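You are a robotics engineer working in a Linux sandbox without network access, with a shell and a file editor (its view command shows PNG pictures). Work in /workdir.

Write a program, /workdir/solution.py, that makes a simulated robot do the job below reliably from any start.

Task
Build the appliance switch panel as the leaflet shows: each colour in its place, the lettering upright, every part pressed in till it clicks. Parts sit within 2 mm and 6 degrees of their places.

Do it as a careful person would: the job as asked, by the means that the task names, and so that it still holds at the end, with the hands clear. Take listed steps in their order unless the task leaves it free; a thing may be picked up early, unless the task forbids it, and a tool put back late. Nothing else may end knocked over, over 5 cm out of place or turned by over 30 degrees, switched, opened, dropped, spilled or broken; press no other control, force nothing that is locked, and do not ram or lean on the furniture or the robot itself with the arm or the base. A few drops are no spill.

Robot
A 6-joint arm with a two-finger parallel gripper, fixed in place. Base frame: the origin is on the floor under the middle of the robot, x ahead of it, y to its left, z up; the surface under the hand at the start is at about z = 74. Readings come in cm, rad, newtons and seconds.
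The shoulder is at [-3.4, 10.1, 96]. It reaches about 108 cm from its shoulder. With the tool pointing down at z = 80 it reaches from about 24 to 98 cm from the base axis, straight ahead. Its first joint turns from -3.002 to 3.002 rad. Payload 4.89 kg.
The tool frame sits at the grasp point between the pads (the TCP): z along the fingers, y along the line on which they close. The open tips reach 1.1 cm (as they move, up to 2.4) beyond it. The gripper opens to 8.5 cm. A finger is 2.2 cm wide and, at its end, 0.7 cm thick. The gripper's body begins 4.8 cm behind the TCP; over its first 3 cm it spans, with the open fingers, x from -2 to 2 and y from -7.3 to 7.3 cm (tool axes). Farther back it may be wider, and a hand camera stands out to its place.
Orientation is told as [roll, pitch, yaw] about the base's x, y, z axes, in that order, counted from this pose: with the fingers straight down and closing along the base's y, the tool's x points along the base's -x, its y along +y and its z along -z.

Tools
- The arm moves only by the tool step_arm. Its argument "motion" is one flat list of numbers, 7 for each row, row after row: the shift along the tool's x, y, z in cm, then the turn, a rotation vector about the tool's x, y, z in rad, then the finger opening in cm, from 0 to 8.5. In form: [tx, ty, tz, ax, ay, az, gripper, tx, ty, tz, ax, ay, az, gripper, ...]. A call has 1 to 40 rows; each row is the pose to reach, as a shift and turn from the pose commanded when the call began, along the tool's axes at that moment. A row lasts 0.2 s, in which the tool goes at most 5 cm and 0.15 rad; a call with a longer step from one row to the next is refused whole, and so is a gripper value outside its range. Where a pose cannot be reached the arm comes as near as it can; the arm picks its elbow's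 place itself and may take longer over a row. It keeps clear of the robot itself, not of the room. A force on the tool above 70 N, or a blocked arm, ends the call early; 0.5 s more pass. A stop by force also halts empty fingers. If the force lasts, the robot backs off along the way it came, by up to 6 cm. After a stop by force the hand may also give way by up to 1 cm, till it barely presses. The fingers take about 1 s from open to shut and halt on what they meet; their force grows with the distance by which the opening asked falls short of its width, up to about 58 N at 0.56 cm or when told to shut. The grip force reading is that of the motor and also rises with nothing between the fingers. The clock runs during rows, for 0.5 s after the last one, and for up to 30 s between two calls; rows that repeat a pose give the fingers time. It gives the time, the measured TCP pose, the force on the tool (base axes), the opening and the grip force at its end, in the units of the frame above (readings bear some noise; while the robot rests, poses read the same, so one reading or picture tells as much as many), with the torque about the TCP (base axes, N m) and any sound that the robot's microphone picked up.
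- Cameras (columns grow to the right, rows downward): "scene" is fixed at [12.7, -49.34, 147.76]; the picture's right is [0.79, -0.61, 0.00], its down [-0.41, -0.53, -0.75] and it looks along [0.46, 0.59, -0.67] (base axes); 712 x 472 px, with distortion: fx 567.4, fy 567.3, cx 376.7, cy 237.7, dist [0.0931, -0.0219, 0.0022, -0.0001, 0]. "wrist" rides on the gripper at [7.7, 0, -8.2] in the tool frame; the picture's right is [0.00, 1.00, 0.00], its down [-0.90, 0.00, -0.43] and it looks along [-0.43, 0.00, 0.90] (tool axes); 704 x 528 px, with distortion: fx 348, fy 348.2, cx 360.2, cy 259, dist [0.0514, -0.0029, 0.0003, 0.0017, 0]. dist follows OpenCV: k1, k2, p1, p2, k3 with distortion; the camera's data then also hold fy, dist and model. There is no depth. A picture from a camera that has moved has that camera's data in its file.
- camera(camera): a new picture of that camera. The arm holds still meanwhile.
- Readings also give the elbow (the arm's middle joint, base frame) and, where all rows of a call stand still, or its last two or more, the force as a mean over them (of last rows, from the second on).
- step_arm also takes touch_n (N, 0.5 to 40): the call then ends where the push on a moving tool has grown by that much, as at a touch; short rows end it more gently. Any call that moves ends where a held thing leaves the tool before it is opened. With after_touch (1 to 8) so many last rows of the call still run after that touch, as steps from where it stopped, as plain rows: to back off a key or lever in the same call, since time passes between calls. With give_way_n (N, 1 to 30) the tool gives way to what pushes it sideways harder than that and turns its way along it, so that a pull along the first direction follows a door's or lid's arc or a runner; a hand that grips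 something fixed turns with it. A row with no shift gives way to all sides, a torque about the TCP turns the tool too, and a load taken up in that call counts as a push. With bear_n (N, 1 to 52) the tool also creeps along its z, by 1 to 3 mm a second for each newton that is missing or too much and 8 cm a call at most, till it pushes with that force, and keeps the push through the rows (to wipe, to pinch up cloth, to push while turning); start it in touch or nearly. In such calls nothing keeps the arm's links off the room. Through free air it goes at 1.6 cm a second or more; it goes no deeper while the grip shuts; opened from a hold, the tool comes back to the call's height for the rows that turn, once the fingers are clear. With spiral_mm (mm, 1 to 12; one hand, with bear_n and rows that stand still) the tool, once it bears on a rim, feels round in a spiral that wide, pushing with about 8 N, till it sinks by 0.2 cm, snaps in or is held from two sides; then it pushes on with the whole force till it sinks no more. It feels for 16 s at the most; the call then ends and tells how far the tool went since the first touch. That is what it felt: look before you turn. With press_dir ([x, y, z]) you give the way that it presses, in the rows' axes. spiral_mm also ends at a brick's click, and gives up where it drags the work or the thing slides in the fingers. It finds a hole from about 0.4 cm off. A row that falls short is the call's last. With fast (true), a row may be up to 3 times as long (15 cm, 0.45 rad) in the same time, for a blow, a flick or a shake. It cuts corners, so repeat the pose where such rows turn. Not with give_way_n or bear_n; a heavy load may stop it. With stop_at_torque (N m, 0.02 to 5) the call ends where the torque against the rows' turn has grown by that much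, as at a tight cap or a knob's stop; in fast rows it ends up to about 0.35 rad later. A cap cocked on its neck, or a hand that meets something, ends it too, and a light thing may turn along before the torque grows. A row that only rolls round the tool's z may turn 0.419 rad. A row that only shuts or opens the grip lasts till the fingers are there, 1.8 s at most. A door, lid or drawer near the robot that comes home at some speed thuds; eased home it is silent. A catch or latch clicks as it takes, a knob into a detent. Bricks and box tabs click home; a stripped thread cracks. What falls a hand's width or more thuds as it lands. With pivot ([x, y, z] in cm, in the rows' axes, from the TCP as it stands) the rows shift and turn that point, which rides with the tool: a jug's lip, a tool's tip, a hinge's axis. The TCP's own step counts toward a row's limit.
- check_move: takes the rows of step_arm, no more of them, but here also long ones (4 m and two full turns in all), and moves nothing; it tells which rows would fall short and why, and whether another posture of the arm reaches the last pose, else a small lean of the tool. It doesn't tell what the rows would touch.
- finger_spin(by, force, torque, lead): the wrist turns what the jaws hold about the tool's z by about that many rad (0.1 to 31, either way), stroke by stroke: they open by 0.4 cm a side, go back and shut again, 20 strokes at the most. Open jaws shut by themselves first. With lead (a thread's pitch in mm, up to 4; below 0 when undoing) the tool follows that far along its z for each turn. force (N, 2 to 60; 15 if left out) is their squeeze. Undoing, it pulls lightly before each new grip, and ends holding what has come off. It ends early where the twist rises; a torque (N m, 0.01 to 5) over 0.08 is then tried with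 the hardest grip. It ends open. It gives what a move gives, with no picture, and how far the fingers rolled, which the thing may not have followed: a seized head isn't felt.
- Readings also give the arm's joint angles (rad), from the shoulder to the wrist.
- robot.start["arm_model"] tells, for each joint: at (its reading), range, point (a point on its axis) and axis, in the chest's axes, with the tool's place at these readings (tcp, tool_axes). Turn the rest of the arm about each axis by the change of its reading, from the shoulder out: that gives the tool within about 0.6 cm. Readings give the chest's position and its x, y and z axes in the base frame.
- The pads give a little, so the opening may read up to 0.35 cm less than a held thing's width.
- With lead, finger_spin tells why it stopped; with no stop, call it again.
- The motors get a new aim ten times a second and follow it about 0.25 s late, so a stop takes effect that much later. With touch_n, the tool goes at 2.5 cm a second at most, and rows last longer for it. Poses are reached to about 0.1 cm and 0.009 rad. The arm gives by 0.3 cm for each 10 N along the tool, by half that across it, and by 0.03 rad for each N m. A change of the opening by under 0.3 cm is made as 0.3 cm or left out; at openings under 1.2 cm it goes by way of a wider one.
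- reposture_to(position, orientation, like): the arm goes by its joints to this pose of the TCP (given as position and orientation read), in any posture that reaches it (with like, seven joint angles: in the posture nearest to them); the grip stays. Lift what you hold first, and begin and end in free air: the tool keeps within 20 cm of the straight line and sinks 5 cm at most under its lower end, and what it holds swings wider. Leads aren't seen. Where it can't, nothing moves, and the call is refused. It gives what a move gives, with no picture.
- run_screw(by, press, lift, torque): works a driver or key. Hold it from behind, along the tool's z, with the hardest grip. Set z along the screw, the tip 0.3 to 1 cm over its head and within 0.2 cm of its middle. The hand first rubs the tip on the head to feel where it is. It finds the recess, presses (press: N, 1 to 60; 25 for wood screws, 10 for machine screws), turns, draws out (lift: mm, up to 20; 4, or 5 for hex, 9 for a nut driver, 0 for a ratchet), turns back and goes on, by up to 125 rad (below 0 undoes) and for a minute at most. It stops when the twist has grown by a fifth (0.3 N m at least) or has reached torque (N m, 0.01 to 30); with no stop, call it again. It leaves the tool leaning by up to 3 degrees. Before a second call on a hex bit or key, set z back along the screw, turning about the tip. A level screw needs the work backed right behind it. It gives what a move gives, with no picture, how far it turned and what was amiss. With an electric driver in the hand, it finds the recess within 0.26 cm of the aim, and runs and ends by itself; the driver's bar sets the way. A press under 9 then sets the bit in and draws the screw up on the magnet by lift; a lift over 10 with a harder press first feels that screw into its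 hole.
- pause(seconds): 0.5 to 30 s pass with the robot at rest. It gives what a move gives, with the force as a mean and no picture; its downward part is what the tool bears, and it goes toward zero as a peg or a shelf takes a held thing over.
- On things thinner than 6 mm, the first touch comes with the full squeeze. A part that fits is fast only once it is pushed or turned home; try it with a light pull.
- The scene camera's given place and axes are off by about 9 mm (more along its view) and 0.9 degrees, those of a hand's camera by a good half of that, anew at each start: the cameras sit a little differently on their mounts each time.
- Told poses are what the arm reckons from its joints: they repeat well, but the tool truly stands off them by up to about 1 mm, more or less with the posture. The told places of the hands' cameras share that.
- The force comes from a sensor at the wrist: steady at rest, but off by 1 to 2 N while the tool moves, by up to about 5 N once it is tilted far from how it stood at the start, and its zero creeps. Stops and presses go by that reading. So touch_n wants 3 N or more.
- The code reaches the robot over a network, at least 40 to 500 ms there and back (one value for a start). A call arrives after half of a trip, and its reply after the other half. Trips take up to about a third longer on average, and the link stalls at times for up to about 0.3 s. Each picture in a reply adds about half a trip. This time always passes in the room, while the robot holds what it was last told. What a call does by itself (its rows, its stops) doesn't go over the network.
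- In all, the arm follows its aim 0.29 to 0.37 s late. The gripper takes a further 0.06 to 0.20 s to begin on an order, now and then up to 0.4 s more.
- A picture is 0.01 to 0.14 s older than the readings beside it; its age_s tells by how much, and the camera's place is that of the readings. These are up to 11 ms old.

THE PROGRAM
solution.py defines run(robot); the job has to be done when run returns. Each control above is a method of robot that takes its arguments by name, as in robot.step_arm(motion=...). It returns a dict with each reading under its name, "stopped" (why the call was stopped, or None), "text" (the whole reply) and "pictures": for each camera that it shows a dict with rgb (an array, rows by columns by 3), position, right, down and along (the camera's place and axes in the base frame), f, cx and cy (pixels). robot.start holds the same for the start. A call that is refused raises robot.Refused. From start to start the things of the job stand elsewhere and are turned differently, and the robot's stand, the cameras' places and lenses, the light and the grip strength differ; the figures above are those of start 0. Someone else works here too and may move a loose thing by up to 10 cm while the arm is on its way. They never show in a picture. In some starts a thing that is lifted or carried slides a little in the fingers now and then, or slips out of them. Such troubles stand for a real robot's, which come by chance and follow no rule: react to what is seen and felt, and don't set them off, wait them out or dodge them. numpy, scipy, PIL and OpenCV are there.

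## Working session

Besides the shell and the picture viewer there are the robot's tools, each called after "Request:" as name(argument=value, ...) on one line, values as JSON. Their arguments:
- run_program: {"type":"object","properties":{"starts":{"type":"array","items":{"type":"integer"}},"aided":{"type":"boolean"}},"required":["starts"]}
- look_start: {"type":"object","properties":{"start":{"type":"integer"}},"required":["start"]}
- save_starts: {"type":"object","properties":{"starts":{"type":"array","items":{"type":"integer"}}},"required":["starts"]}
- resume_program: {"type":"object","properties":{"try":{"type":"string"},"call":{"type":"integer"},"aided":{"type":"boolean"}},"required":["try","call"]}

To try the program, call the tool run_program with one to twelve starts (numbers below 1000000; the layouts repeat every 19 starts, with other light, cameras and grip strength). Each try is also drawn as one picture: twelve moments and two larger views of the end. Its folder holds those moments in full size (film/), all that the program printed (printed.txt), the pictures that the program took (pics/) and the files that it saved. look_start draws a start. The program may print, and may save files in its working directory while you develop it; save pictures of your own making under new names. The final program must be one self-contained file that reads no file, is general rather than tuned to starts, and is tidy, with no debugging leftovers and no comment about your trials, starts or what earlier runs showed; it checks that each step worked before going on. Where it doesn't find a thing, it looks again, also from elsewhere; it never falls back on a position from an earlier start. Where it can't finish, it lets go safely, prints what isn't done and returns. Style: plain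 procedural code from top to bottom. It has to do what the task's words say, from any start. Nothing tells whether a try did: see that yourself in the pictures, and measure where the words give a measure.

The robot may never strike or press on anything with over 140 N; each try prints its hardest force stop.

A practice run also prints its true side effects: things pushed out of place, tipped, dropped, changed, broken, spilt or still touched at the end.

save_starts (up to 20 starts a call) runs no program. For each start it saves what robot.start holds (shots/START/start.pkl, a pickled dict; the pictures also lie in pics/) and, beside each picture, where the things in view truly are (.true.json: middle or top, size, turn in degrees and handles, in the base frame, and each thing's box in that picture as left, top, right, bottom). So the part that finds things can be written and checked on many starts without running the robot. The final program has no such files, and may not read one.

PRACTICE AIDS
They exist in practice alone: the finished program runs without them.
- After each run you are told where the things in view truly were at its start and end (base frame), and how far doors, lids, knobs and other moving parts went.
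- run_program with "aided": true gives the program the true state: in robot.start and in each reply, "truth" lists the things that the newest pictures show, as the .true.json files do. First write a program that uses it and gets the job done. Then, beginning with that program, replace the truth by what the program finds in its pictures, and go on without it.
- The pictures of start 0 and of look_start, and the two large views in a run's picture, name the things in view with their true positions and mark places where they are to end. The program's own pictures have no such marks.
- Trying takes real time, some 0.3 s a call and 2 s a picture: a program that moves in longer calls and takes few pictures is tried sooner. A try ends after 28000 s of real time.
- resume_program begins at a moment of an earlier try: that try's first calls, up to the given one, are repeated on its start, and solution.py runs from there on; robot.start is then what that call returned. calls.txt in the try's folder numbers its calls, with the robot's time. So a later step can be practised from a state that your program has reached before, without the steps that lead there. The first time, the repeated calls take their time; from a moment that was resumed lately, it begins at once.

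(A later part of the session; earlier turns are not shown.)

```bash
cd /workdir && cat src/i_seat.py src/g_look.py
```

```text
# ---------------------------------------------------------------- fitting parts

def panel_shape():
    """The box with all that is fitted in it so far, as one shape."""
    solids = list(BOX["solids"])
    for thing in fitted():
        home = np.array(thing["home"])
        for body in SHAPES[thing["name"]]["solids"]:
            edges, planes = body["edges"].copy(), body["planes"].copy()
            edges[:, :2] += home
            planes[:, 3] += planes[:, :3] @ home
            solids.append({**body, "corners": body["corners"] + home, "edges": edges, "planes": planes})
    return shape(solids, 0.4)


def find_held(view):
    """The held part's pose in the tool frame and its match. It may have slid or swung between the pads."""
    model, expected = state["held"]["look"], state["held"]["pose"]
    options = [fit_in_hand(view, model, expected, [0.08, 0.01, 0.06, 0.002, 0.01, 0.003])]
    for degrees in (0, 8, -8, 18, -18) if options[0][1] < 0.75 else ():
        T = view["tool"] @ nudged(expected, np.r_[0, 0, 0, Y * degrees * DEG])
        T = inv(view["tool"]) @ best_shift(view, model, T, 0.9, (-0.5, 0, 0.5))
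        T[1, 3] = expected[1, 3]
        T, match = fit_in_hand(view, model, T, [0.3, 0.01, 0.3, 0.002, 0.08, 0.003])
        options.append((T, match - 0.15))
    return max(options, key=lambda option: option[1])


def line_up(home, panel):
    """Hovers over the part's place and works out, from part and panel in one picture, the tool pose
    that takes it home."""
    held = state["held"]
    name, box, width = held["name"], state["box"], state["reply"]["width"]
    turns = (0,) if name in MODULES + PLATES else (0, np.pi)
    turn = min(turns, key=lambda turn: swing(spun(box @ pose(home), turn) @ inv(held["pose"]), state["aim"]))
    goal = spun(box @ pose(home), turn) @ inv(held["pose"])
    travel(shifted(goal, Z * FITTING[name]["hover"]))
    for _ in range(3):
        check_hold(width)
        view = take_view()
        held["pose"], match = find_held(view)
        view = block_out(view, outlines(name, view["tool"] @ held["pose"]), 3)
        box, panel_match = fit_pose([view], panel, state["box"], [0.12, 0.12, 0.08, 0.002, 0.002, 0.005])
        if match < 0.35 or panel_match < 0.35:
            raise Stuck("part and panel could not be made out together")
        earlier, goal = goal, spun(box @ pose(home), turn) @ inv(held["pose"])
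        if norm(lean_and_yaw(goal)[:2]) > 8 * DEG or abs(apply(held["pose"], FITTING[name]["tips"])[2] - finger_reach(width)) > 0.35:
            raise Stuck("it has slid in the fingers")
        change = difference(goal, earlier)
        if norm(change[:3]) < 0.4 and norm(change[3:]) < 3 * DEG:
            break
        go(*[shifted(goal, Z * FITTING[name]["hover"])] * 2, touch_n=6)
    return goal


def push(lowest, limit):
    """Pushes down in small steps till a click, till the force reaches the limit, or till the tool has
    sunk to the lowest height; then eases off."""
    for _ in range(12):
        if state["clicked"] or state["reply"]["wrist_force"][2] > limit or state["tool"][2, 3] < lowest:
            break
        if not move(shifted(state["aim"], -0.35 * Z), step=0.18):
            break
    move(raised(state["aim"], state["tool"][2, 3]), step=0.5)


def press_home(name, home):
    """Presses on a part with the shut fingertips. A plate that hangs on its seat's rim is first rubbed
    round till it drops in."""
    goal = state["box"] @ pose(home) @ grip_pose(SHAPES[name]["corners"][:, 2].max() * Z, Y, -Z, 0)
    inside, rim = goal[2, 3] + FITTING[name]["inside"], FITTING[name]["rim"]
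    travel(shifted(goal, 4 * Z), 0)
    feel_down(shifted(goal, -0.2 * Z), fine=0.2, last=rim + 0.6)
    for sizes in (np.linspace(0.05, 0.2, 24), np.linspace(0.2, 0.3, 36)):
        if name in PLATES and inside < state["tool"][2, 3] < goal[2, 3] + rim + 0.2:
            centre = pose([*goal[:2, 3], state["aim"][2, 3]], goal[:3, :3])
            circles = [shifted(centre, rot(Z * 30 * DEG * i) @ X * size) for i, size in enumerate(sizes)]
            move(*circles, centre, centre, bear_n=4)
    if state["tool"][2, 3] < inside:
        push(goal[2, 3] - 0.3, 52)
    rise(4)


def insert(home, panel):
    """Puts the held part into its seat, pushes it in as far as the grip allows and lets go."""
    name = state["held"]["name"]
    rim, inside = FITTING[name]["rim"], FITTING[name]["inside"]
    if name == "cover":  # the fingers in its windows come down on the rockers, so it is let go there
        inside = rim + 0.25
    for attempt in range(3):
        goal = line_up(home, panel)
        feel_down(shifted(goal, -0.1 * Z), force=7, fine=0.15, last=rim + 0.45)
        check_hold(FITTING[name]["width"])
        height = state["tool"][2, 3] - goal[2, 3]
        if height < inside:
            break
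        if attempt and height < rim + 0.3:
            move(state["aim"], state["aim"], bear_n=22, spiral_mm=3)
            if state["clicked"] or state["tool"][2, 3] - goal[2, 3] < inside:
                break
        rise(1.5)
    else:
        raise Stuck("it does not go into its seat")
    if name != "cover":
        push(goal[2, 3] - 0.12, 38)
    state["loose"].append(release(0.7))


def fitted():
    return [thing for thing in state["fixed"] if "home" in thing]


def refasten():
    """A push on a knob can pop the frame out of its seat. While a pop has not been answered by a click,
    presses on the uppermost plate and on the latest part."""
    plate = [thing for thing in fitted() if thing["name"] in PLATES][-1:]
    for thing in plate + fitted()[-1:] + plate:
        if state["latched"] < len(fitted()):
            state["clicked"] = False
            press_home(thing["name"], thing["home"])


def recover():
    """After a step that failed: sets down what is held, or notes where it fell, and lifts the hand."""
    held = state["held"]
    state["aim"] = state["tool"]
    if held and state["reply"]["width"] > 0.8:
        rise(3)
        put_down(resting(SHAPES[held["name"]], (state["tool"] @ held["pose"])[2, :3]))
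    elif held:
        state["held"] = None
        spot = state["tool"][:3, 3] * [1, 1, 0] + Z * (TABLE + 1)
        state["loose"].append({**held, "pose": pose(spot), "sight": 1})
        rise(3)
    else:
        release(1.2 if state["opening"] == 0 else 0)


def fit_part(name, home):
    """Fetches one part and presses it into its place till it clicks, with fresh tries after mishaps."""
    panel, state["surveys"] = panel_shape(), 0
    for state["mishaps"] in range(TRIES):
        try:
            if state["mishaps"]:
                recover()
            fetch(name, home)
            state["clicked"] = False
            if state["held"]:
                insert(home, panel)
            if not state["clicked"]:
                press_home(name, home)
            if not state["clicked"]:
                raise Stuck("it did not click")
            break
        except TROUBLE:
            if state["mishaps"] == TRIES - 1:
                raise
    seated = {"name": name, "pose": state["box"] @ pose(home), "home": home}
    state["loose"] = [thing for thing in state["loose"] if apart(place(thing), place(seated)) > 2]
    state["fixed"].append(seated)


def withdraw():
    """Lets go of whatever is still held and takes the hand up, clear of the work."""
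    with suppress(*TROUBLE):
        recover()
    with suppress(*TROUBLE):
        if state["held"]:
            feel_down(pose([*state["tool"][:2, 3], TABLE], state["tool"][:3, :3]))
            release(1.4)
        travel(pose((48, state["tool"][1, 3] / 2, TABLE + 28), DOWN), 8.5)


def run(robot):
    tool, picture = reported_pose(robot.start), robot.start["pictures"]["wrist"]
    camera = pose(picture["position"], np.c_[picture["right"], picture["down"], picture["along"]])
    state.update(robot=robot, reply=robot.start, tool=tool, aim=tool, opening=8.5, clicked=False, latched=0, held=None,
                 mount=inv(tool) @ camera, fixed=[], loose=[], surveys=0, wanted=None)
    state["mid light"] = 0.36
    read_arm_model(robot.start)
    steps = list(STEPS)
    try:
        find_box()
        survey()
        while steps:
            fit_part(*steps[0])
            steps.pop(0)
            with suppress(*TROUBLE):
                refasten()
    except TROUBLE as error:
        print(f"Stopped at the {steps[0][0]}: {error}. Not fitted: {', '.join(name for name, _ in steps)}.")
    if state["latched"] < len(fitted()):
        print("A part was heard to pop out of its seat and has not clicked in again.")
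    withdraw()
# ---------------------------------------------------------------- keeping track of the table

def place(thing):
    return apply(thing["pose"], middle(SHAPES[thing["name"]]))


def apart(a, b):
    return norm((a - b)[..., :2])


def without(view, things, margin=1):
    return block_out(view, [piece for thing in things for piece in outlines(thing["name"], thing["pose"])], margin)


def take_view():
    view = make_view(state["robot"].camera(camera="wrist")["pictures"]["wrist"], state["reply"]["width"])
    if state["cast"] is None:
        state["cast"] = colour_cast(view)
    return {**view, "evidence": colour_evidence(view)}


def view_pose(point, distance, yaw, pitch):
    """The tool pose from which the hand camera faces a point."""
    camera = pose(point, rot(Z * yaw) @ rot(Y * pitch * DEG) @ DOWN @ state["mount"][:3, :3])
    return camera @ pose(-Z * distance) @ inv(state["mount"])


def look_at(point, distance, turn=0.0):
    """A view of a point from about that far, with the hand turned about so much from facing outward."""
    blocks = obstacles()
    for farther, aside, pitch in lattice([0, 4, 9], [turn, 0, 0.8, -0.8], [10, 0, -10, -20]):
        T = view_pose(point, distance + farther, 0.8 * bearing(point) + aside, pitch)
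        gap, height = clearance(T, 8.5, blocks)
        if gap > 2 and height > 5:
            travel(T, 8.5)
            return take_view()
    raise Stuck("no place to look from")


def find_box():
    """Finds the box, and from several views of it the camera's true place on the hand."""
    for x, y, z in ((48, 5, 112), (52, -12, 110), (52, 22, 110), (60, 5, 110)):
        state.update(skew=np.zeros(6), cast=None, fixed=[])
        travel(pose((x, y, z), rot(Y * 10 * DEG) @ DOWN), 8.5)
        view = take_view()
        box = search_flat([view], BOX, np.array([x + 14, y, TABLE + 1.5]), 35)
        seen = best_shift(view, BOX, box, 1.2, np.arange(-2, 2.1))
        if fit_pose([view], BOX, seen, [0.5, 0.5, 0.5, 0.02, 0.02, 0.03])[1] < 0.52:
            continue
        state["fixed"], views = [{"name": "box", "pose": box}], []
        for yaw, pitch, distance in ((0, 0, 27), (90, 0, 19), (150, 8, 24), (0, 28, 21), (-90, 0, 19), (-45, -20, 22)):
            T = view_pose(box[:3, 3] + 3 * Z, distance, yaw * DEG, pitch)
            if joints_for(T) is not None:
                travel(T)
                views.append(take_view())
        state["box"], match = calibrate(views, box)
        if match > 0.7:
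            state["fixed"] = [{"name": "box", "pose": state["box"]}]
            return
    raise Stuck("the box was not found")


def forget(thing):
    state["loose"] = [other for other in state["loose"] if other is not thing]


def named(name, things):
    return [thing for thing in things if thing["name"] == name]


def note_plate(views, name, centre, span):
    """Looks for the frame or the cover and enters it in the map; at first sight, also its stand."""
    others = [thing for thing in state["fixed"] if thing["name"] != "stand"]
    others += [thing for thing in state["loose"] if thing["name"] in PLATES and thing["name"] != name]
    plate = find_plate([without(view, others) for view in views], name, centre, span)
    if plate["match"] < 0.6 or plate["sight"] < 0.3:
        return []
    state["loose"] = [thing for thing in state["loose"] if thing["name"] != name] + [plate]
    if plate["pose"][2, 3] > TABLE + 0.6 and all(stand["of"] != name for stand in named("stand", state["fixed"])):
        state["fixed"].append({"name": "stand", "of": name, "pose": pose([*place(plate)[:2], TABLE], state["box"][:3, :3])})
    return [plate]


def name_pale_modules():
    """The dimmer and the fan module differ only in that the dimmer's head is lighter."""
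    pale = sorted((thing for thing in state["loose"] if "lights" in thing), key=lambda thing: -np.mean(thing["lights"]))
    lights = [np.mean(thing["lights"]) for thing in pale]
    if len(pale) == 2 and lights[0] > lights[1] + 0.2:
        state["mid light"] = np.mean(lights)
    for thing in pale:
        lighter = thing is pale[0] and (len(pale) > 1 or lights[0] > state["mid light"])
        thing["name"] = "dimmer" if lighter and not named("dimmer", state["fixed"]) else "fan"


def lamp_contrast(view, T):
    """Positive if a rocker's white lamp is at the +x end, negative if it is at the other."""
    patch = lattice(np.linspace(0.55, 0.75, 3), np.linspace(-0.35, 0.35, 9), [1.4])
    ends = [sample(view["image"], pixels(view, apply(T, patch * [end, 1, 1]))).min(-1) for end in (1, -1)]
    return np.percentile(ends[0], 30) - np.percentile(ends[1], 30)


def upright(thing):
    return thing["pose"][2, 2] > (0.7 if thing["name"] in PLATES else 0.9)


def tell_ends(view, part, twins=()):
    """Settles which way round a part lies whose ends have the same outline: by its lamp, else as it lay before."""
    name, T = part["name"], part["pose"]
    if name == "knob":
        if abs(T[2, 2]) < 0.8 and any(T[:3, 2] @ twin["pose"][:3, 2] < -0.5 for twin in twins):
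            part["pose"] = T @ pose(1.4 * Z, rot(X * np.pi))
    elif upright(part):
        turned = any(T[:3, 0] @ twin["pose"][:3, 0] < 0 for twin in twins)
        if lamp_contrast(view, T) < 0 if name in ROCKERS else turned:
            part["pose"] = spun(T, np.pi)


def note_small_parts(view, centre, reach, close=False):
    """Enters the parts that a view shows in the map; a close view also strikes out what has gone."""
    view = without(view, state["fixed"] + [thing for thing in state["loose"] if thing["name"] in PLATES])
    found = small_parts(view, centre, reach)
    earlier = [thing for thing in state["loose"] if thing["name"] in SMALL]
    for part in found:
        twins = [old for old in earlier if apart(place(old), place(part)) < 1.8]
        earlier = [old for old in earlier if not any(old is twin for twin in twins)]
        if twins and part["sight"] < min(0.8, twins[0]["sight"]):
            continue
        for twin in twins:
            forget(twin)
            if "lights" in part:
                part["lights"] += twin.get("lights", [])
        tell_ends(view, part, twins)
        state["loose"].append(part)
    for old in earlier:
        if close and apart(place(old), centre) < reach - 2 and share_in_sight(view, old["name"], old["pose"]) > 0.85:
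            forget(old)
    name_pale_modules()
    return found


def note(name, view, centre, close):
    """Enters in the map what a view shows of the named part and, if that is small, of its neighbours."""
    if name in PLATES:
        return note_plate([view], name, centre, 12 if close else 20)
    return note_small_parts(view, centre, 11 if close else 22, close)


def unexplained(view, name):
    """The view with little weight on colours that known things account for, and with a map of how
    thickly the named part's colours still lie."""
    known = {colour: np.zeros(view["free"].shape, np.uint8) for colour in COLOURS}
    for thing in state["fixed"] + state["loose"]:
        for body, corners in zip(SHAPES[thing["name"]]["solids"], outlines(thing["name"], thing["pose"])):
            for colour in ALIKE.get(body["colour"], [body["colour"]]):
                paint(known[colour], pixels(view, corners))
    for frame in named("frame", state["fixed"]):
        for side in (1, -1):  # the inside of the box looks dark through the windows
            paint(known["dark"], pixels(view, apply(frame["pose"], lattice([1.26 * side, 4.95 * side], [-5, 5], [0.8]))))
    view = without(view, named("leaflet", state["fixed"]))
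    evidence = dict(view["evidence"])
    for colour, mask in known.items():
        evidence[colour] = np.where(cv2.dilate(mask, np.ones((7, 7))), np.minimum(evidence[colour], 0.8), evidence[colour])
    own = np.max([evidence[colour] for colour in {TINTS[name], SHAPES[name]["solids"][0]["colour"]}], 0)
    blur = 0.4 * radius(SHAPES[name]) * view["f"] / (view["eye"][2, 3] - TABLE)
    density = cv2.GaussianBlur(((own > 1) & view["free"]).astype(np.float32), (0, 0), blur)
    return {**view, "evidence": evidence, "density": density}


def densest(views, centre, span):
    """The point near centre at which the views' density maps agree best."""
    steps = np.arange(-span, span + 0.1, 0.4)
    points = lattice(steps + centre[0], steps + centre[1], TABLE + np.arange(0.7, 9, 0.4))
    grid = points.reshape(len(steps), -1, 3)
    return points[np.prod([sample(view["density"], pixels(view, grid)) + 0.02 for view in views], 0).argmax()]


def odd_spots(views, name):
    """Places where the views show the named part's colours and nothing known is, the plainest first."""
    options, spots = [], []
    for view in views:
        density = unexplained(view, name)["density"]
        for column, row in peaks(density):
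            high, low = (on_level(view, [(column, row)], TABLE + height)[0] for height in (6, 1.5))
            options.append((density[row, column], high if np.abs(high - state["box"][:3, 3])[:2].max() < 7.5 else low))
    for _, spot in sorted(options, key=first, reverse=True):
        if in_reach(spot) and all(apart(spot, other) > 2 + radius(SHAPES[name]) / 2 for other in spots):
            spots.append(spot)
    return spots


def find_astray(name, spots):
    """Looks at each spot from three sides for a part that does not lie flat on the table."""
    size = radius(SHAPES[name])
    others = [thing for thing in state["fixed"] + state["loose"] if thing["name"] in SMALL]
    for spot in spots:
        views = []
        for turn in (-1.3, 1.3, 0):
            with suppress(Stuck):
                views.append(unexplained(look_at(spot, 20 + size, turn), name))
        if len(views) < 2:
            continue
        part = search_freely(views, name, spot if name in PLATES else densest(views, spot, 3), 1.5 + 0.6 * size)
        if name in PLATES:
            real = part["match"] > 0.72
        else:
            distinct = all(norm(place(part) - place(thing)) > 1 for thing in others)
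            real = distinct and part["match"] > 0.58 - 0.04 * state["surveys"]
            tell_ends(views[-1], part)
        if real and part["sight"] > 0.6:
            state["loose"].append(part)
            return part
    return None


def survey():
    """Looks over the whole table around the box, each time from other places; returns the views."""
    count, state["surveys"] = state["surveys"], state["surveys"] + 1
    offset = np.array([[0, 0, 0], [4, 10, 0], [-6, -10, 0]])[count % 3]
    box, views, points = state["box"][:3, 3], [], []
    for x, y in ((-16, -36), (-16, -12), (-16, 12), (-16, 36), (13, 36), (13, 12), (13, -12), (13, -36)):
        point = box + offset + [x, y, 0]
        with suppress(Stuck):
            views.append(look_at(point, 34, 0.35 * count - 0.3 * bearing(point)))
            points.append(point)
    if not views:
        raise Stuck("the table cannot be seen")
    if not named("leaflet", state["fixed"]):
        state["fixed"].append({"name": "leaflet", "pose": search_flat(views, LEAFLET_FOOT, box, 40, (-24, 25))})
    for name in reversed(PLATES):
        if not named(name, state["fixed"]):
            note_plate(views, name, box, 50)
    for view, point in zip(views, points):
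        note_small_parts(view, point, 26)
    return views


def confirm(guess, turn):
    """Looks at a mapped part from close by; returns it as it now lies, or None if it is not there."""
    name, centre = guess["name"], place(guess)
    known = named(name, state["loose"])
    note(name, look_at(centre, 27 if name in PLATES else 20, turn), centre, close=True)
    forget(guess)
    for part in named(name, state["loose"]):
        if all(part is not old for old in known) and apart(place(part), centre) < 5:
            if part["sight"] > 0.7 and (name in SMALL or part["pose"][2, 2] > np.cos(3 * DEG)):
                return part
            forget(part)
            return find_astray(name, [place(part)])
    return None


def recheck_surplus():
    """Where the map holds more parts of a kind than the kit does, one was mistaken: looks at them closely."""
    for thing in sorted(state["loose"], key=lambda thing: thing["match"]):
        name = thing["name"]
        if name in SMALL and len(named(name, state["loose"] + state["fixed"])) > list(map(first, STEPS)).count(name):
            with suppress(Stuck):
                note_small_parts(look_at(place(thing), 20, 0.6 * state["surveys"] - 1.2), place(thing), 11, close=True)


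def locate(name):
    """A loose part of that name, freshly seen from close by."""
    state["wanted"] = name
    for attempt in range(12):
        known, turn = named(name, state["loose"]), (0, 0, 0.9, -0.9)[(attempt + state["mishaps"]) % 4]
        if known:
            guess = min(known, key=lambda thing: apart(place(thing), state["tool"][:3, 3]) + 100 * (thing["sight"] < 0.8))
            part = confirm(guess, turn)
            if part:
                return part
            if len(named(name, state["loose"])) >= len(known):
                continue
            views, last_seen = [look_at(place(guess), 34, turn + 0.5)], [place(guess)]
            if attempt < 3:
                note(name, views[0], place(guess), close=False)
        elif state["surveys"] < 3:
            views, last_seen = survey(), []
            recheck_surplus()
        else:
            break
        if len(named(name, state["loose"])) < max(1, len(known)):
            part = find_astray(name, odd_spots(views, name)[:4 - len(last_seen)] + last_seen)
            if part:
                return part
    raise Stuck("it was not found")
```

```bash
cd /workdir && cat src/a_math.py src/b_models.py src/c_arm.py src/f_clear.py
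```

```text
from contextlib import suppress
from operator import itemgetter

import cv2
import numpy as np
from scipy.optimize import least_squares
from scipy.spatial import ConvexHull
from scipy.spatial.transform import Rotation

# Lengths are in cm, angles in rad, forces in N. A pose is a 4x4 matrix.
X, Y, Z = np.eye(3)
DOWN = np.diag([-1.0, 1.0, -1.0])
DEG = np.pi / 180
TABLE = 74.0
TRIES = 8

state = {}
first = itemgetter(0)


class Stuck(Exception):
    """A step that cannot be carried out."""


# What ends a try: a step that is stuck, or a picture from which no pose can be worked out.
TROUBLE = Stuck, ValueError, cv2.error


# ---------------------------------------------------------------- geometry

def rot(vector):
    return cv2.Rodrigues(np.array(vector, float))[0]


def rotvec(R):
    return Rotation.from_matrix(R).as_rotvec()


def pose(p=(0, 0, 0), R=np.eye(3)):
    T = np.eye(4)
    T[:3, :3], T[:3, 3] = R, p
    return T


def inv(T):
    return pose(-T[:3, :3].T @ T[:3, 3], T[:3, :3].T)


def apply(T, points):
    return np.asarray(points) @ T[:3, :3].T + T[:3, 3]


def shifted(T, by):
    return pose(T[:3, 3] + by, T[:3, :3])


def spun(T, angle):
    """T turned about its own z."""
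    return T @ pose(R=rot(Z * angle))


def nudged(T, v):
    """T moved by v[:3] and turned about its own origin by v[3:], in base axes."""
    return pose(T[:3, 3] + v[:3], rot(v[3:]) @ T[:3, :3])


def difference(A, B):
    """The nudge that takes pose B to pose A."""
    return np.r_[A[:3, 3] - B[:3, 3], rotvec(A[:3, :3] @ B[:3, :3].T)]


def norm(v):
    return np.linalg.norm(v, axis=-1)


def unit(v):
    return v / np.maximum(norm(v), 1e-12)[..., None]


def wrap(angle):
    return (angle + np.pi) % (2 * np.pi) - np.pi


def lattice(*axes):
    return np.stack(np.meshgrid(*axes, indexing="ij"), -1).reshape(-1, len(axes)).astype(float)


# ---------------------------------------------------------------- the kit

def solid(colour, *levels, at=(0, 0)):
    """A convex solid, built up from levels (z, half length, half width) or (z, radius)."""
    circle = np.array([[np.cos(a), np.sin(a)] for a in np.arange(24) * 15 * DEG])
    square = np.array([[1, 1], [-1, 1], [-1, -1], [1, -1]])
    outline = square if len(levels[0]) == 3 else circle
    V = np.array([np.c_[outline * half + at, np.full(len(outline), z)] for z, *half in levels], float)
    W = np.roll(V, -1, 1)
    sides = unit(np.cross((W - V)[:-1], V[1:] - V[:-1]))
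    lid = np.tile(Z, (1, len(outline), 1))
    faces = np.concatenate([-lid, sides, lid])
    rings = np.stack([V, W, faces[:-1], faces[1:]], 2).reshape(-1, 4, 3)
    ribs = np.stack([V[:-1], V[1:], sides, np.roll(sides, 1, 1)], 2).reshape(-1, 4, 3)
    planes = np.c_[sides.reshape(-1, 3), (sides * V[:-1]).sum(-1).ravel()]
    return {
        "colour": colour,
        "corners": V.reshape(-1, 3),
        "edges": np.concatenate([rings, ribs]),
        "planes": np.vstack([planes, [0, 0, -1, -levels[0][0]], [0, 0, 1, levels[-1][0]]]),
    }


def brick(colour, x0, x1, y0, y1, z0, z1):
    half = abs(x1 - x0) / 2, abs(y1 - y0) / 2
    return solid(colour, (z0, *half), (z1, *half), at=((x0 + x1) / 2, (y0 + y1) / 2))


def contains(body, points, margin=0.0):
    return (points @ body["planes"][:, :3].T - body["planes"][:, 3] < margin).all(-1)


def shape(solids, gap=0.25):
    """Solids with samples (point, direction, both face normals) of the edges that can show."""
    samples = []
    for body in solids:
        rows = []
        for a, b, n1, n2 in body["edges"]:
            count = max(1, int(norm(b - a) / gap))
            rows += [(a + (b - a) * (i + 0.5) / count, unit(b - a), n1, n2) for i in range(count)]
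        rows = np.array(rows)
        aside = 0.03 * unit(rows[:, 2] - rows[:, 3])
        for other in solids:
            if other["colour"] == body["colour"]:
                keep = ~contains(other, rows[:, 0] + aside, -1e-3) & ~contains(other, rows[:, 0] - aside, -1e-3)
                rows, aside = rows[keep], aside[keep]
        samples.append(rows)
    return {"solids": solids, "samples": np.concatenate(samples),
            "corners": np.concatenate([body["corners"] for body in solids])}


def box_shape():
    solids = [brick("wood", -9, 9, -10, 10, 0, 1.2), brick("pale", -7.03, 7.03, -7.03, 7.03, 1.2, 1.5),
              brick("red", 5.84, 7.03, 5.84, 7.03, 4.7, 5.5)]
    for s, mark in ((1, "green"), (-1, "blue")):
        solids += [brick("pale", s * 7.03, s * 7.3, -7.3, 7.3, 1.2, 5.5),
                   brick("pale", -7.03, 7.03, s * 7.03, s * 7.3, 1.2, 5.5),
                   solid("hole", (1.48, 1.02), (1.505, 1.02), at=(-2, s * 2.4)),
                   solid(mark, (1.48, 0.34, 1.5), (1.52, 0.34, 1.5), at=(3, s * 2.8))]
        for t in (1, -1):
            solids += [brick("pale", s * 5.46, s * 7.03, t * 5.46, t * 7.03, 1.5, 4.7),
                       solid("pale", (1.5, 0.12, 2.08), (1.88, 0.12, 2.08), at=(3 + t * 0.8, s * 2.8)),
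                       solid("pale", (1.5, 0.92, 0.12), (1.88, 0.92, 0.12), at=(3, s * 2.8 + t * 2.2))]
    return shape(solids, 0.5)


def plate_solids(colour, half, bar, rail, end, thick, notch=0.0):
    """A square plate with two windows, one on each side of its middle bar."""
    return [brick(colour, -bar, bar, -end, end, 0, thick),
            brick(colour, -half, -rail, -end, end, 0, thick),
            brick(colour, rail, half, -end, end, 0, thick),
            brick(colour, -half, half, -half, -end, 0, thick),
            brick(colour, -half, 0, end, half, 0, thick),
            brick(colour, 0, half, end, half - notch, 0, thick),
            brick(colour, 0, half - notch, end, half, 0, thick)]


def module_shape(colour, top):
    """The lamp's end is +x, and z counts from the underside of the flange."""
    solids = [solid("dark", (-2.0, 1.65, 1.0), (-1.67, 1.8, 1.15), (0, 1.8, 1.15)),
              solid("dark", (0, 2.1, 1.21), (0.17, 2.1, 1.21)),
              solid(colour, (0.17, 1.5, 1.2), (1.15, 1.5, 1.2))]
    tops = {"rocker": solid(colour, (1.15, 1.11, 0.9), (1.4, 1.11, 0.9)),
            "spindle": solid("pale", (1.15, 0.3), (2.08, 0.3)),
            "pocket": solid("hole", (1.13, 1.1, 0.65), (1.155, 1.1, 0.65))}
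    return shape(solids + [tops[top]])


def block_shape(colour):
    screws = [solid("yellow", (1.38, 0.25), (1.405, 0.25), at=(0, y)) for y in (-1.35, -0.45, 0.45, 1.35)]
    return shape([solid(colour, (0, 0.5, 1.9), (0.25, 0.6, 2.0), (1.4, 0.6, 2.0)), *screws], 0.12)


BOX = box_shape()
BOX_FLOOR = shape([body for body in BOX["solids"] if body["colour"] in ("hole", "green", "blue")])
LEAFLET_FOOT = shape([brick("pale", 0, 3, -21, 21, 0, 0.1), brick("table", -3, 0, -24, 24, 0, 0.1),
                      brick("table", 0, 3, 21, 24, 0, 0.1), brick("table", 0, 3, -24, -21, 0, 0.1)], 2)
SHAPES = {
    "box": BOX,
    "stand": shape([brick("wood", -6.3, 6.3, -8.2, 8.2, 0, 1.0)], 2),
    "leaflet": shape([brick("pale", 0.55 * z, 20, -22.3, 22.3, z, z + 2) for z in range(0, 28, 2)], 9),
    "grommet": shape([solid("dark", (0, 0.78), (0.4, 0.98), (0.81, 1.0)),
                      solid("dark", (0.81, 1.25), (1.72, 1.25), (2.03, 0.9))], 0.12),
    "earth block": block_shape("green"),
    "neutral block": block_shape("blue"),
    "frame": shape(plate_solids("pale", 6.95, 1.26, 4.95, 5.01, 0.8, notch=1.23)
                   + [brick("red", 5.8, 6.8, 3.57, 5.6, 0.78, 0.81)], 0.5),
    "oven": module_shape("red", "rocker"),
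    "hob": module_shape("orange", "rocker"),
    "fridge": module_shape("blue", "rocker"),
    "dishwasher": module_shape("green", "rocker"),
    "dimmer": module_shape("pale", "spindle"),
    "fan": module_shape("pale", "spindle"),
    "microwave": module_shape("yellow", "rocker"),
    "fuse": module_shape("brown", "pocket"),
    "cover": shape(plate_solids("pale", 7.5, 1.53, 4.69, 5.14, 0.8), 0.5),
    "knob": shape([solid("dark", (0, 1.05), (1.32, 1.05), (1.4, 0.9))], 0.12),
    "carrier": shape([solid("red", (0, 0.93, 0.45), (0.31, 1.06, 0.6), (1.15, 1.06, 0.6)),
                      solid("red", (1.15, 1.2, 0.8), (1.33, 1.2, 0.8), (1.88, 1.115, 0.73))], 0.12),
}
PLATES = ("frame", "cover")
MODULES = ("oven", "hob", "fridge", "dishwasher", "dimmer", "fan", "microwave", "fuse")
ROCKERS = ("oven", "hob", "fridge", "dishwasher", "microwave")
ROUND = ("grommet", "knob")
SMALL = MODULES + ROUND + ("earth block", "neutral block", "carrier")

# The leaflet's steps: each part with its place in the box's frame.
STEPS = [
    ("grommet", (-2, 2.4, 0.7)), ("grommet", (-2, -2.4, 0.7)),
    ("earth block", (3, 2.8, 1.5)), ("neutral block", (3, -2.8, 1.5)),
    ("frame", (0, 0, 4.7)),
    *[(name, (3.12 if i < 4 else -3.1, 3.8 - 2.533 * (i % 4), 5.5)) for i, name in enumerate(MODULES)],
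    ("cover", (0, 0, 5.67)),
    ("knob", (-3.1, 3.8, 6.76)), ("knob", (-3.1, 1.27, 6.76)),
    ("carrier", (-3.1, -3.8, 5.65)),
]

# How a part is held for fitting, across its x: the width there and the point between the fingertips.
# Then heights over its place: where it is lined up, where it would meet the rim of its seat, and
# below which it is inside that seat.
FITTING = {
    "grommet": {"width": 2.5, "tips": (0, 0, 1.05), "hover": 3.0, "rim": 0.8, "inside": 0.55},
    "earth block": {"width": 1.2, "tips": (0, 0, 0.62), "hover": 2.5, "rim": 0.4, "inside": 0.26},
    "neutral block": {"width": 1.2, "tips": (0, 0, 0.62), "hover": 2.5, "rim": 0.4, "inside": 0.26},
    "frame": {"width": 3.52, "tips": (0, 0, 0.17), "hover": 2.2, "rim": 0.8, "inside": 0.36},
    **dict.fromkeys(MODULES, {"width": 3.0, "tips": (0, 0, 0.35), "hover": 4.8, "rim": 2.0, "inside": 1.78}),
    "cover": {"width": 3.06, "tips": (0, -0.4, 0.3), "hover": 2.9, "rim": 1.0, "inside": 0.33},
    "knob": {"width": 2.1, "tips": (0, 0, 0.5), "hover": 2.2, "rim": 0.85, "inside": 0.55},
    "carrier": {"width": 2.38, "tips": (0, 0, 1.2), "hover": 3.2, "rim": 1.0, "inside": 0.9},
}
# Where along its middle bar a plate can be held; on the cover, the fingers have to miss the spindles.
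ASIDES = {"frame": [0, -1.5, 1.5, -3, 3], "cover": [0, -1.5, -3]}


# ---------------------------------------------------------------- the arm

def read_arm_model(start):
    model = start["arm_model"]
    chest = pose(start["chest position"], np.array(start["chest axes"]).T)
    used = [i for i, axis in enumerate(model["axis"]) if any(axis)]
    state["arm"] = {
        "at": np.array(model["at"])[used],
        "range": np.array(model["range"])[used],
        "points": apply(chest, np.array(model["point"])[used]),
        "axes": unit(np.array(model["axis"])[used] @ chest[:3, :3].T),
        "tool": reported_pose(start),
    }


def forward(q):
    """The tool's pose, and each joint's point and axis, at joint angles q."""
    arm, T, points, axes = state["arm"], np.eye(4), [], []
    for turn, point, axis in zip(q - arm["at"], arm["points"], arm["axes"]):
        points.append(T[:3, :3] @ point + T[:3, 3])
        axes.append(T[:3, :3] @ axis)
        R = rot(axis * turn)
        T = T @ pose(point - R @ point, R)
    return T @ arm["tool"], np.array(points), np.array(axes)


def bearing(p):
    offset = p - state["arm"]["points"][0]
    return np.arctan2(offset[1], offset[0])


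def lean_and_yaw(T):
    """The tool's lean (a level rotation vector) and its yaw, unwrapped about the wrist's middle."""
    axis = np.cross(-Z, T[:3, 2])
    lean = unit(axis) * np.arctan2(norm(axis), -T[2, 2])
    R = rot(-lean) @ T[:3, :3] @ DOWN
    middle = bearing(T[:3, 3]) - 0.25
    return np.r_[lean[:2], middle + wrap(np.arctan2(R[1, 0], R[0, 0]) - middle)]


def joints_for(T):
    """Joint angles for a tool pose in the present posture, or None if out of easy reach."""
    arm = state["arm"]
    q = arm["at"].copy()
    q[0] += bearing(T[:3, 3]) - bearing(arm["tool"][:3, 3])
    q[5] += q[0] - arm["at"][0] - lean_and_yaw(T)[2] + lean_and_yaw(arm["tool"])[2]
    for _ in range(25):
        now, points, axes = forward(q)
        error = difference(T, now)
        if norm(error[:3]) < 0.05 and norm(error[3:]) < 0.002:
            low, high = arm["range"].T
            free = (q > low + 0.12).all() and (q < high - 0.12).all()
            return q if free and q[2] > 0.25 and np.sin(q[4]) > 0.35 else None
        J = np.c_[np.cross(axes, now[:3, 3] - points), 30 * axes].T
        step = np.linalg.solve(J.T @ J + 0.5 * np.eye(6), J.T @ (error * [1, 1, 1, 30, 30, 30]))
        q = q + step / max(1, np.abs(step).max() / 0.4)
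    return None


def reported_pose(reply):
    return pose(reply["position"], Rotation.from_euler("xyz", reply["orientation"]).as_matrix() @ DOWN)


def between(A, B, step, turn=0.13):
    """Evenly spaced poses from A (left out) to B."""
    a, b = lean_and_yaw(A), lean_and_yaw(B)
    way = B[:3, 3] - A[:3, 3]
    count = max(1, int(np.ceil(max(norm(way) / step, norm(b - a) / turn))))
    poses = []
    for share in np.arange(1, count + 1) / count:
        c = a + (b - a) * share
        poses.append(pose(A[:3, 3] + way * share, rot([c[0], c[1], 0]) @ rot(Z * c[2]) @ DOWN))
    return poses


def move(*targets, opening=None, step=4.0, **options):
    """Takes the tool through the target poses; returns False if it was stopped on the way."""
    if opening is not None:
        state["opening"] = float(np.clip(opening, 0, 8.5))
    rows = []
    for target in targets:
        rows += between(rows[-1] if rows else state["aim"], target, step)
    for index in range(0, len(rows), 40):
        part, origin = rows[index:index + 40], state["aim"]
        motion = []
        for row in part:
            local = inv(origin) @ row
            motion += [*local[:3, 3], *rotvec(local[:3, :3]), state["opening"]]
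        try:
            reply = state["robot"].step_arm(motion=[float(v) for v in motion], **options)
        except state["robot"].Refused as refusal:
            raise Stuck(f"a move was refused ({refusal})") from refusal
        state.update(reply=reply, tool=reported_pose(reply), aim=part[-1])
        heard = str(reply.get("heard", ""))
        state["clicked"] |= "snap" in heard or "click" in heard
        state["latched"] += heard.count("snap") - heard.count("pop")
        if reply["stopped"] or "bear_n" in options:
            state["aim"] = state["tool"]
            return not reply["stopped"]
    return True


def true_up():
    """Goes on from the measured pose if that has drifted from the aim by more than the joints' play."""
    drift = difference(state["aim"], state["tool"])
    if norm(drift[:3]) > 0.1 or norm(drift[3:]) > 0.012:
        state["aim"] = state["tool"]


# ---------------------------------------------------------------- keeping clear

def hand_balls(opening):
    """Rows (x, y, z, radius) that cover the hand, in the tool frame."""
    inner, heights = opening / 2, finger_reach(opening) - np.arange(0, 4, 0.75)
    finger = np.vstack([lattice([-1.1, -0.4, 0.4, 1.1], [inner, inner + 0.4, inner + 0.75], heights, [0]),
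                        lattice([-0.8, 0, 0.8], [inner + 1.45], heights - 0.2, [0]),
                        [[0, inner + 1.4, heights[0] - 5.4, 1.9], [0, 5.3, -7, 2], [0, 2, -7, 2.2]]])
    body = lattice([0], [0], [-11, -15, -19], [4.3])
    others = [[8.2, 0, -8.8, 2.6], [4.5, 0, -9, 2.6], [-4.6, 0, -8.3, 2.6], [0, 0, -24, 6.5]]
    return np.vstack([finger, finger * [1, -1, 1, 1], body, others])


def obstacles(but=None):
    """A box around each solid of each known thing: inverse poses and half sizes."""
    frames, halves = [], []
    for thing in state["fixed"] + state["loose"]:
        if thing is not but:
            for body in SHAPES[thing["name"]]["solids"]:
                frames.append(inv(thing["pose"] @ pose(middle(body))))
                halves.append(np.ptp(body["corners"], axis=0) / 2)
    return np.reshape(frames, (-1, 4, 4)), np.reshape(halves, (-1, 1, 3))


def distances(points, blocks):
    """From each point to the nearest obstacle."""
    frames, halves = blocks
    outside = np.abs(points @ frames[:, :3, :3].transpose(0, 2, 1) + frames[:, None, :3, 3]) - halves
    return (norm(np.maximum(outside, 0)) + np.minimum(outside.max(-1), 0)).min(0, initial=99)


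def clearance(T, opening, blocks, load=()):
    """The least gap from arm, hand and load (points in the tool frame) to an obstacle, and to the table."""
    q = joints_for(T)
    if q is None:
        return -9, -9
    hand, joints = hand_balls(opening), forward(q)[1]
    arm = np.vstack([joints[4], np.linspace(joints[3], joints[2], 5)])
    points = np.vstack([apply(T, hand[:, :3]), arm, apply(T, np.reshape(load, (-1, 3)))])
    radii = np.r_[hand[:, 3], np.full(len(arm), 7), np.zeros(len(load))]
    return (distances(points, blocks) - radii).min(), (points[:, 2] - radii).min() - TABLE


def load_points():
    if state["held"] is None:
        return ()
    points = SHAPES[state["held"]["name"]]["samples"][:, 0]
    return apply(state["held"]["pose"], points[::1 + len(points) // 100])


def raised(T, height):
    return shifted(T, Z * max(0, height - T[2, 3]))


def route(target, opening):
    """The corners of a low, free way to the target that rises and sinks only straight up and down."""
    start, blocks, load = state["aim"], obstacles(), load_points()
    axis = state["arm"]["points"][0]
    for height in min(start[2, 3], target[2, 3]) + np.array([0, 2, 4, 6, 9, 12, 16, 21, 27]):
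        A, B = raised(start, height), raised(target, height)
        halfway = between(A, B, 5)
        halfway = halfway[(len(halfway) - 1) // 2]
        outward = unit((halfway[:3, 3] - axis) * [1, 1, 0])
        for corners in ([A, B], [A, shifted(halfway, 12 * outward), B], [A, shifted(halfway, -12 * outward), B]):
            rows = [T for a, b in zip(corners, corners[1:]) for T in between(a, b, 2)]
            gaps = (clearance(T, opening, blocks, load) for T in rows[len(rows) // 2:] + rows[:len(rows) // 2])
            if all(gap > 1 and height_gap > 4.3 for gap, height_gap in gaps):
                return corners
    raise Stuck("no free way")


def go(*targets, **options):
    if not move(*targets, **options):
        raise Stuck(state["reply"]["stopped"])


def travel(target, opening=None):
    """Goes to a pose in free air."""
    true_up()
    corners = route(target, max(state["reply"]["width"], opening or 0))
    if corners[0][2, 3] > state["aim"][2, 3] + 0.1 and opening not in (None, state["opening"]):
        go(corners[0])
    go(*corners, target, target, opening=opening)


def rise(by):
    """Straight up, or as nearly so as the arm reaches."""
    inward = -unit((state["tool"][:3, 3] - state["arm"]["points"][0]) * [1, 1, 0])
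    ends = [shifted(state["aim"], Z * by + inward * back) for back in (0, 0.5, 1, 2)]
    go(next((T for T in ends if joints_for(T) is not None), ends[-1]), step=2)
```

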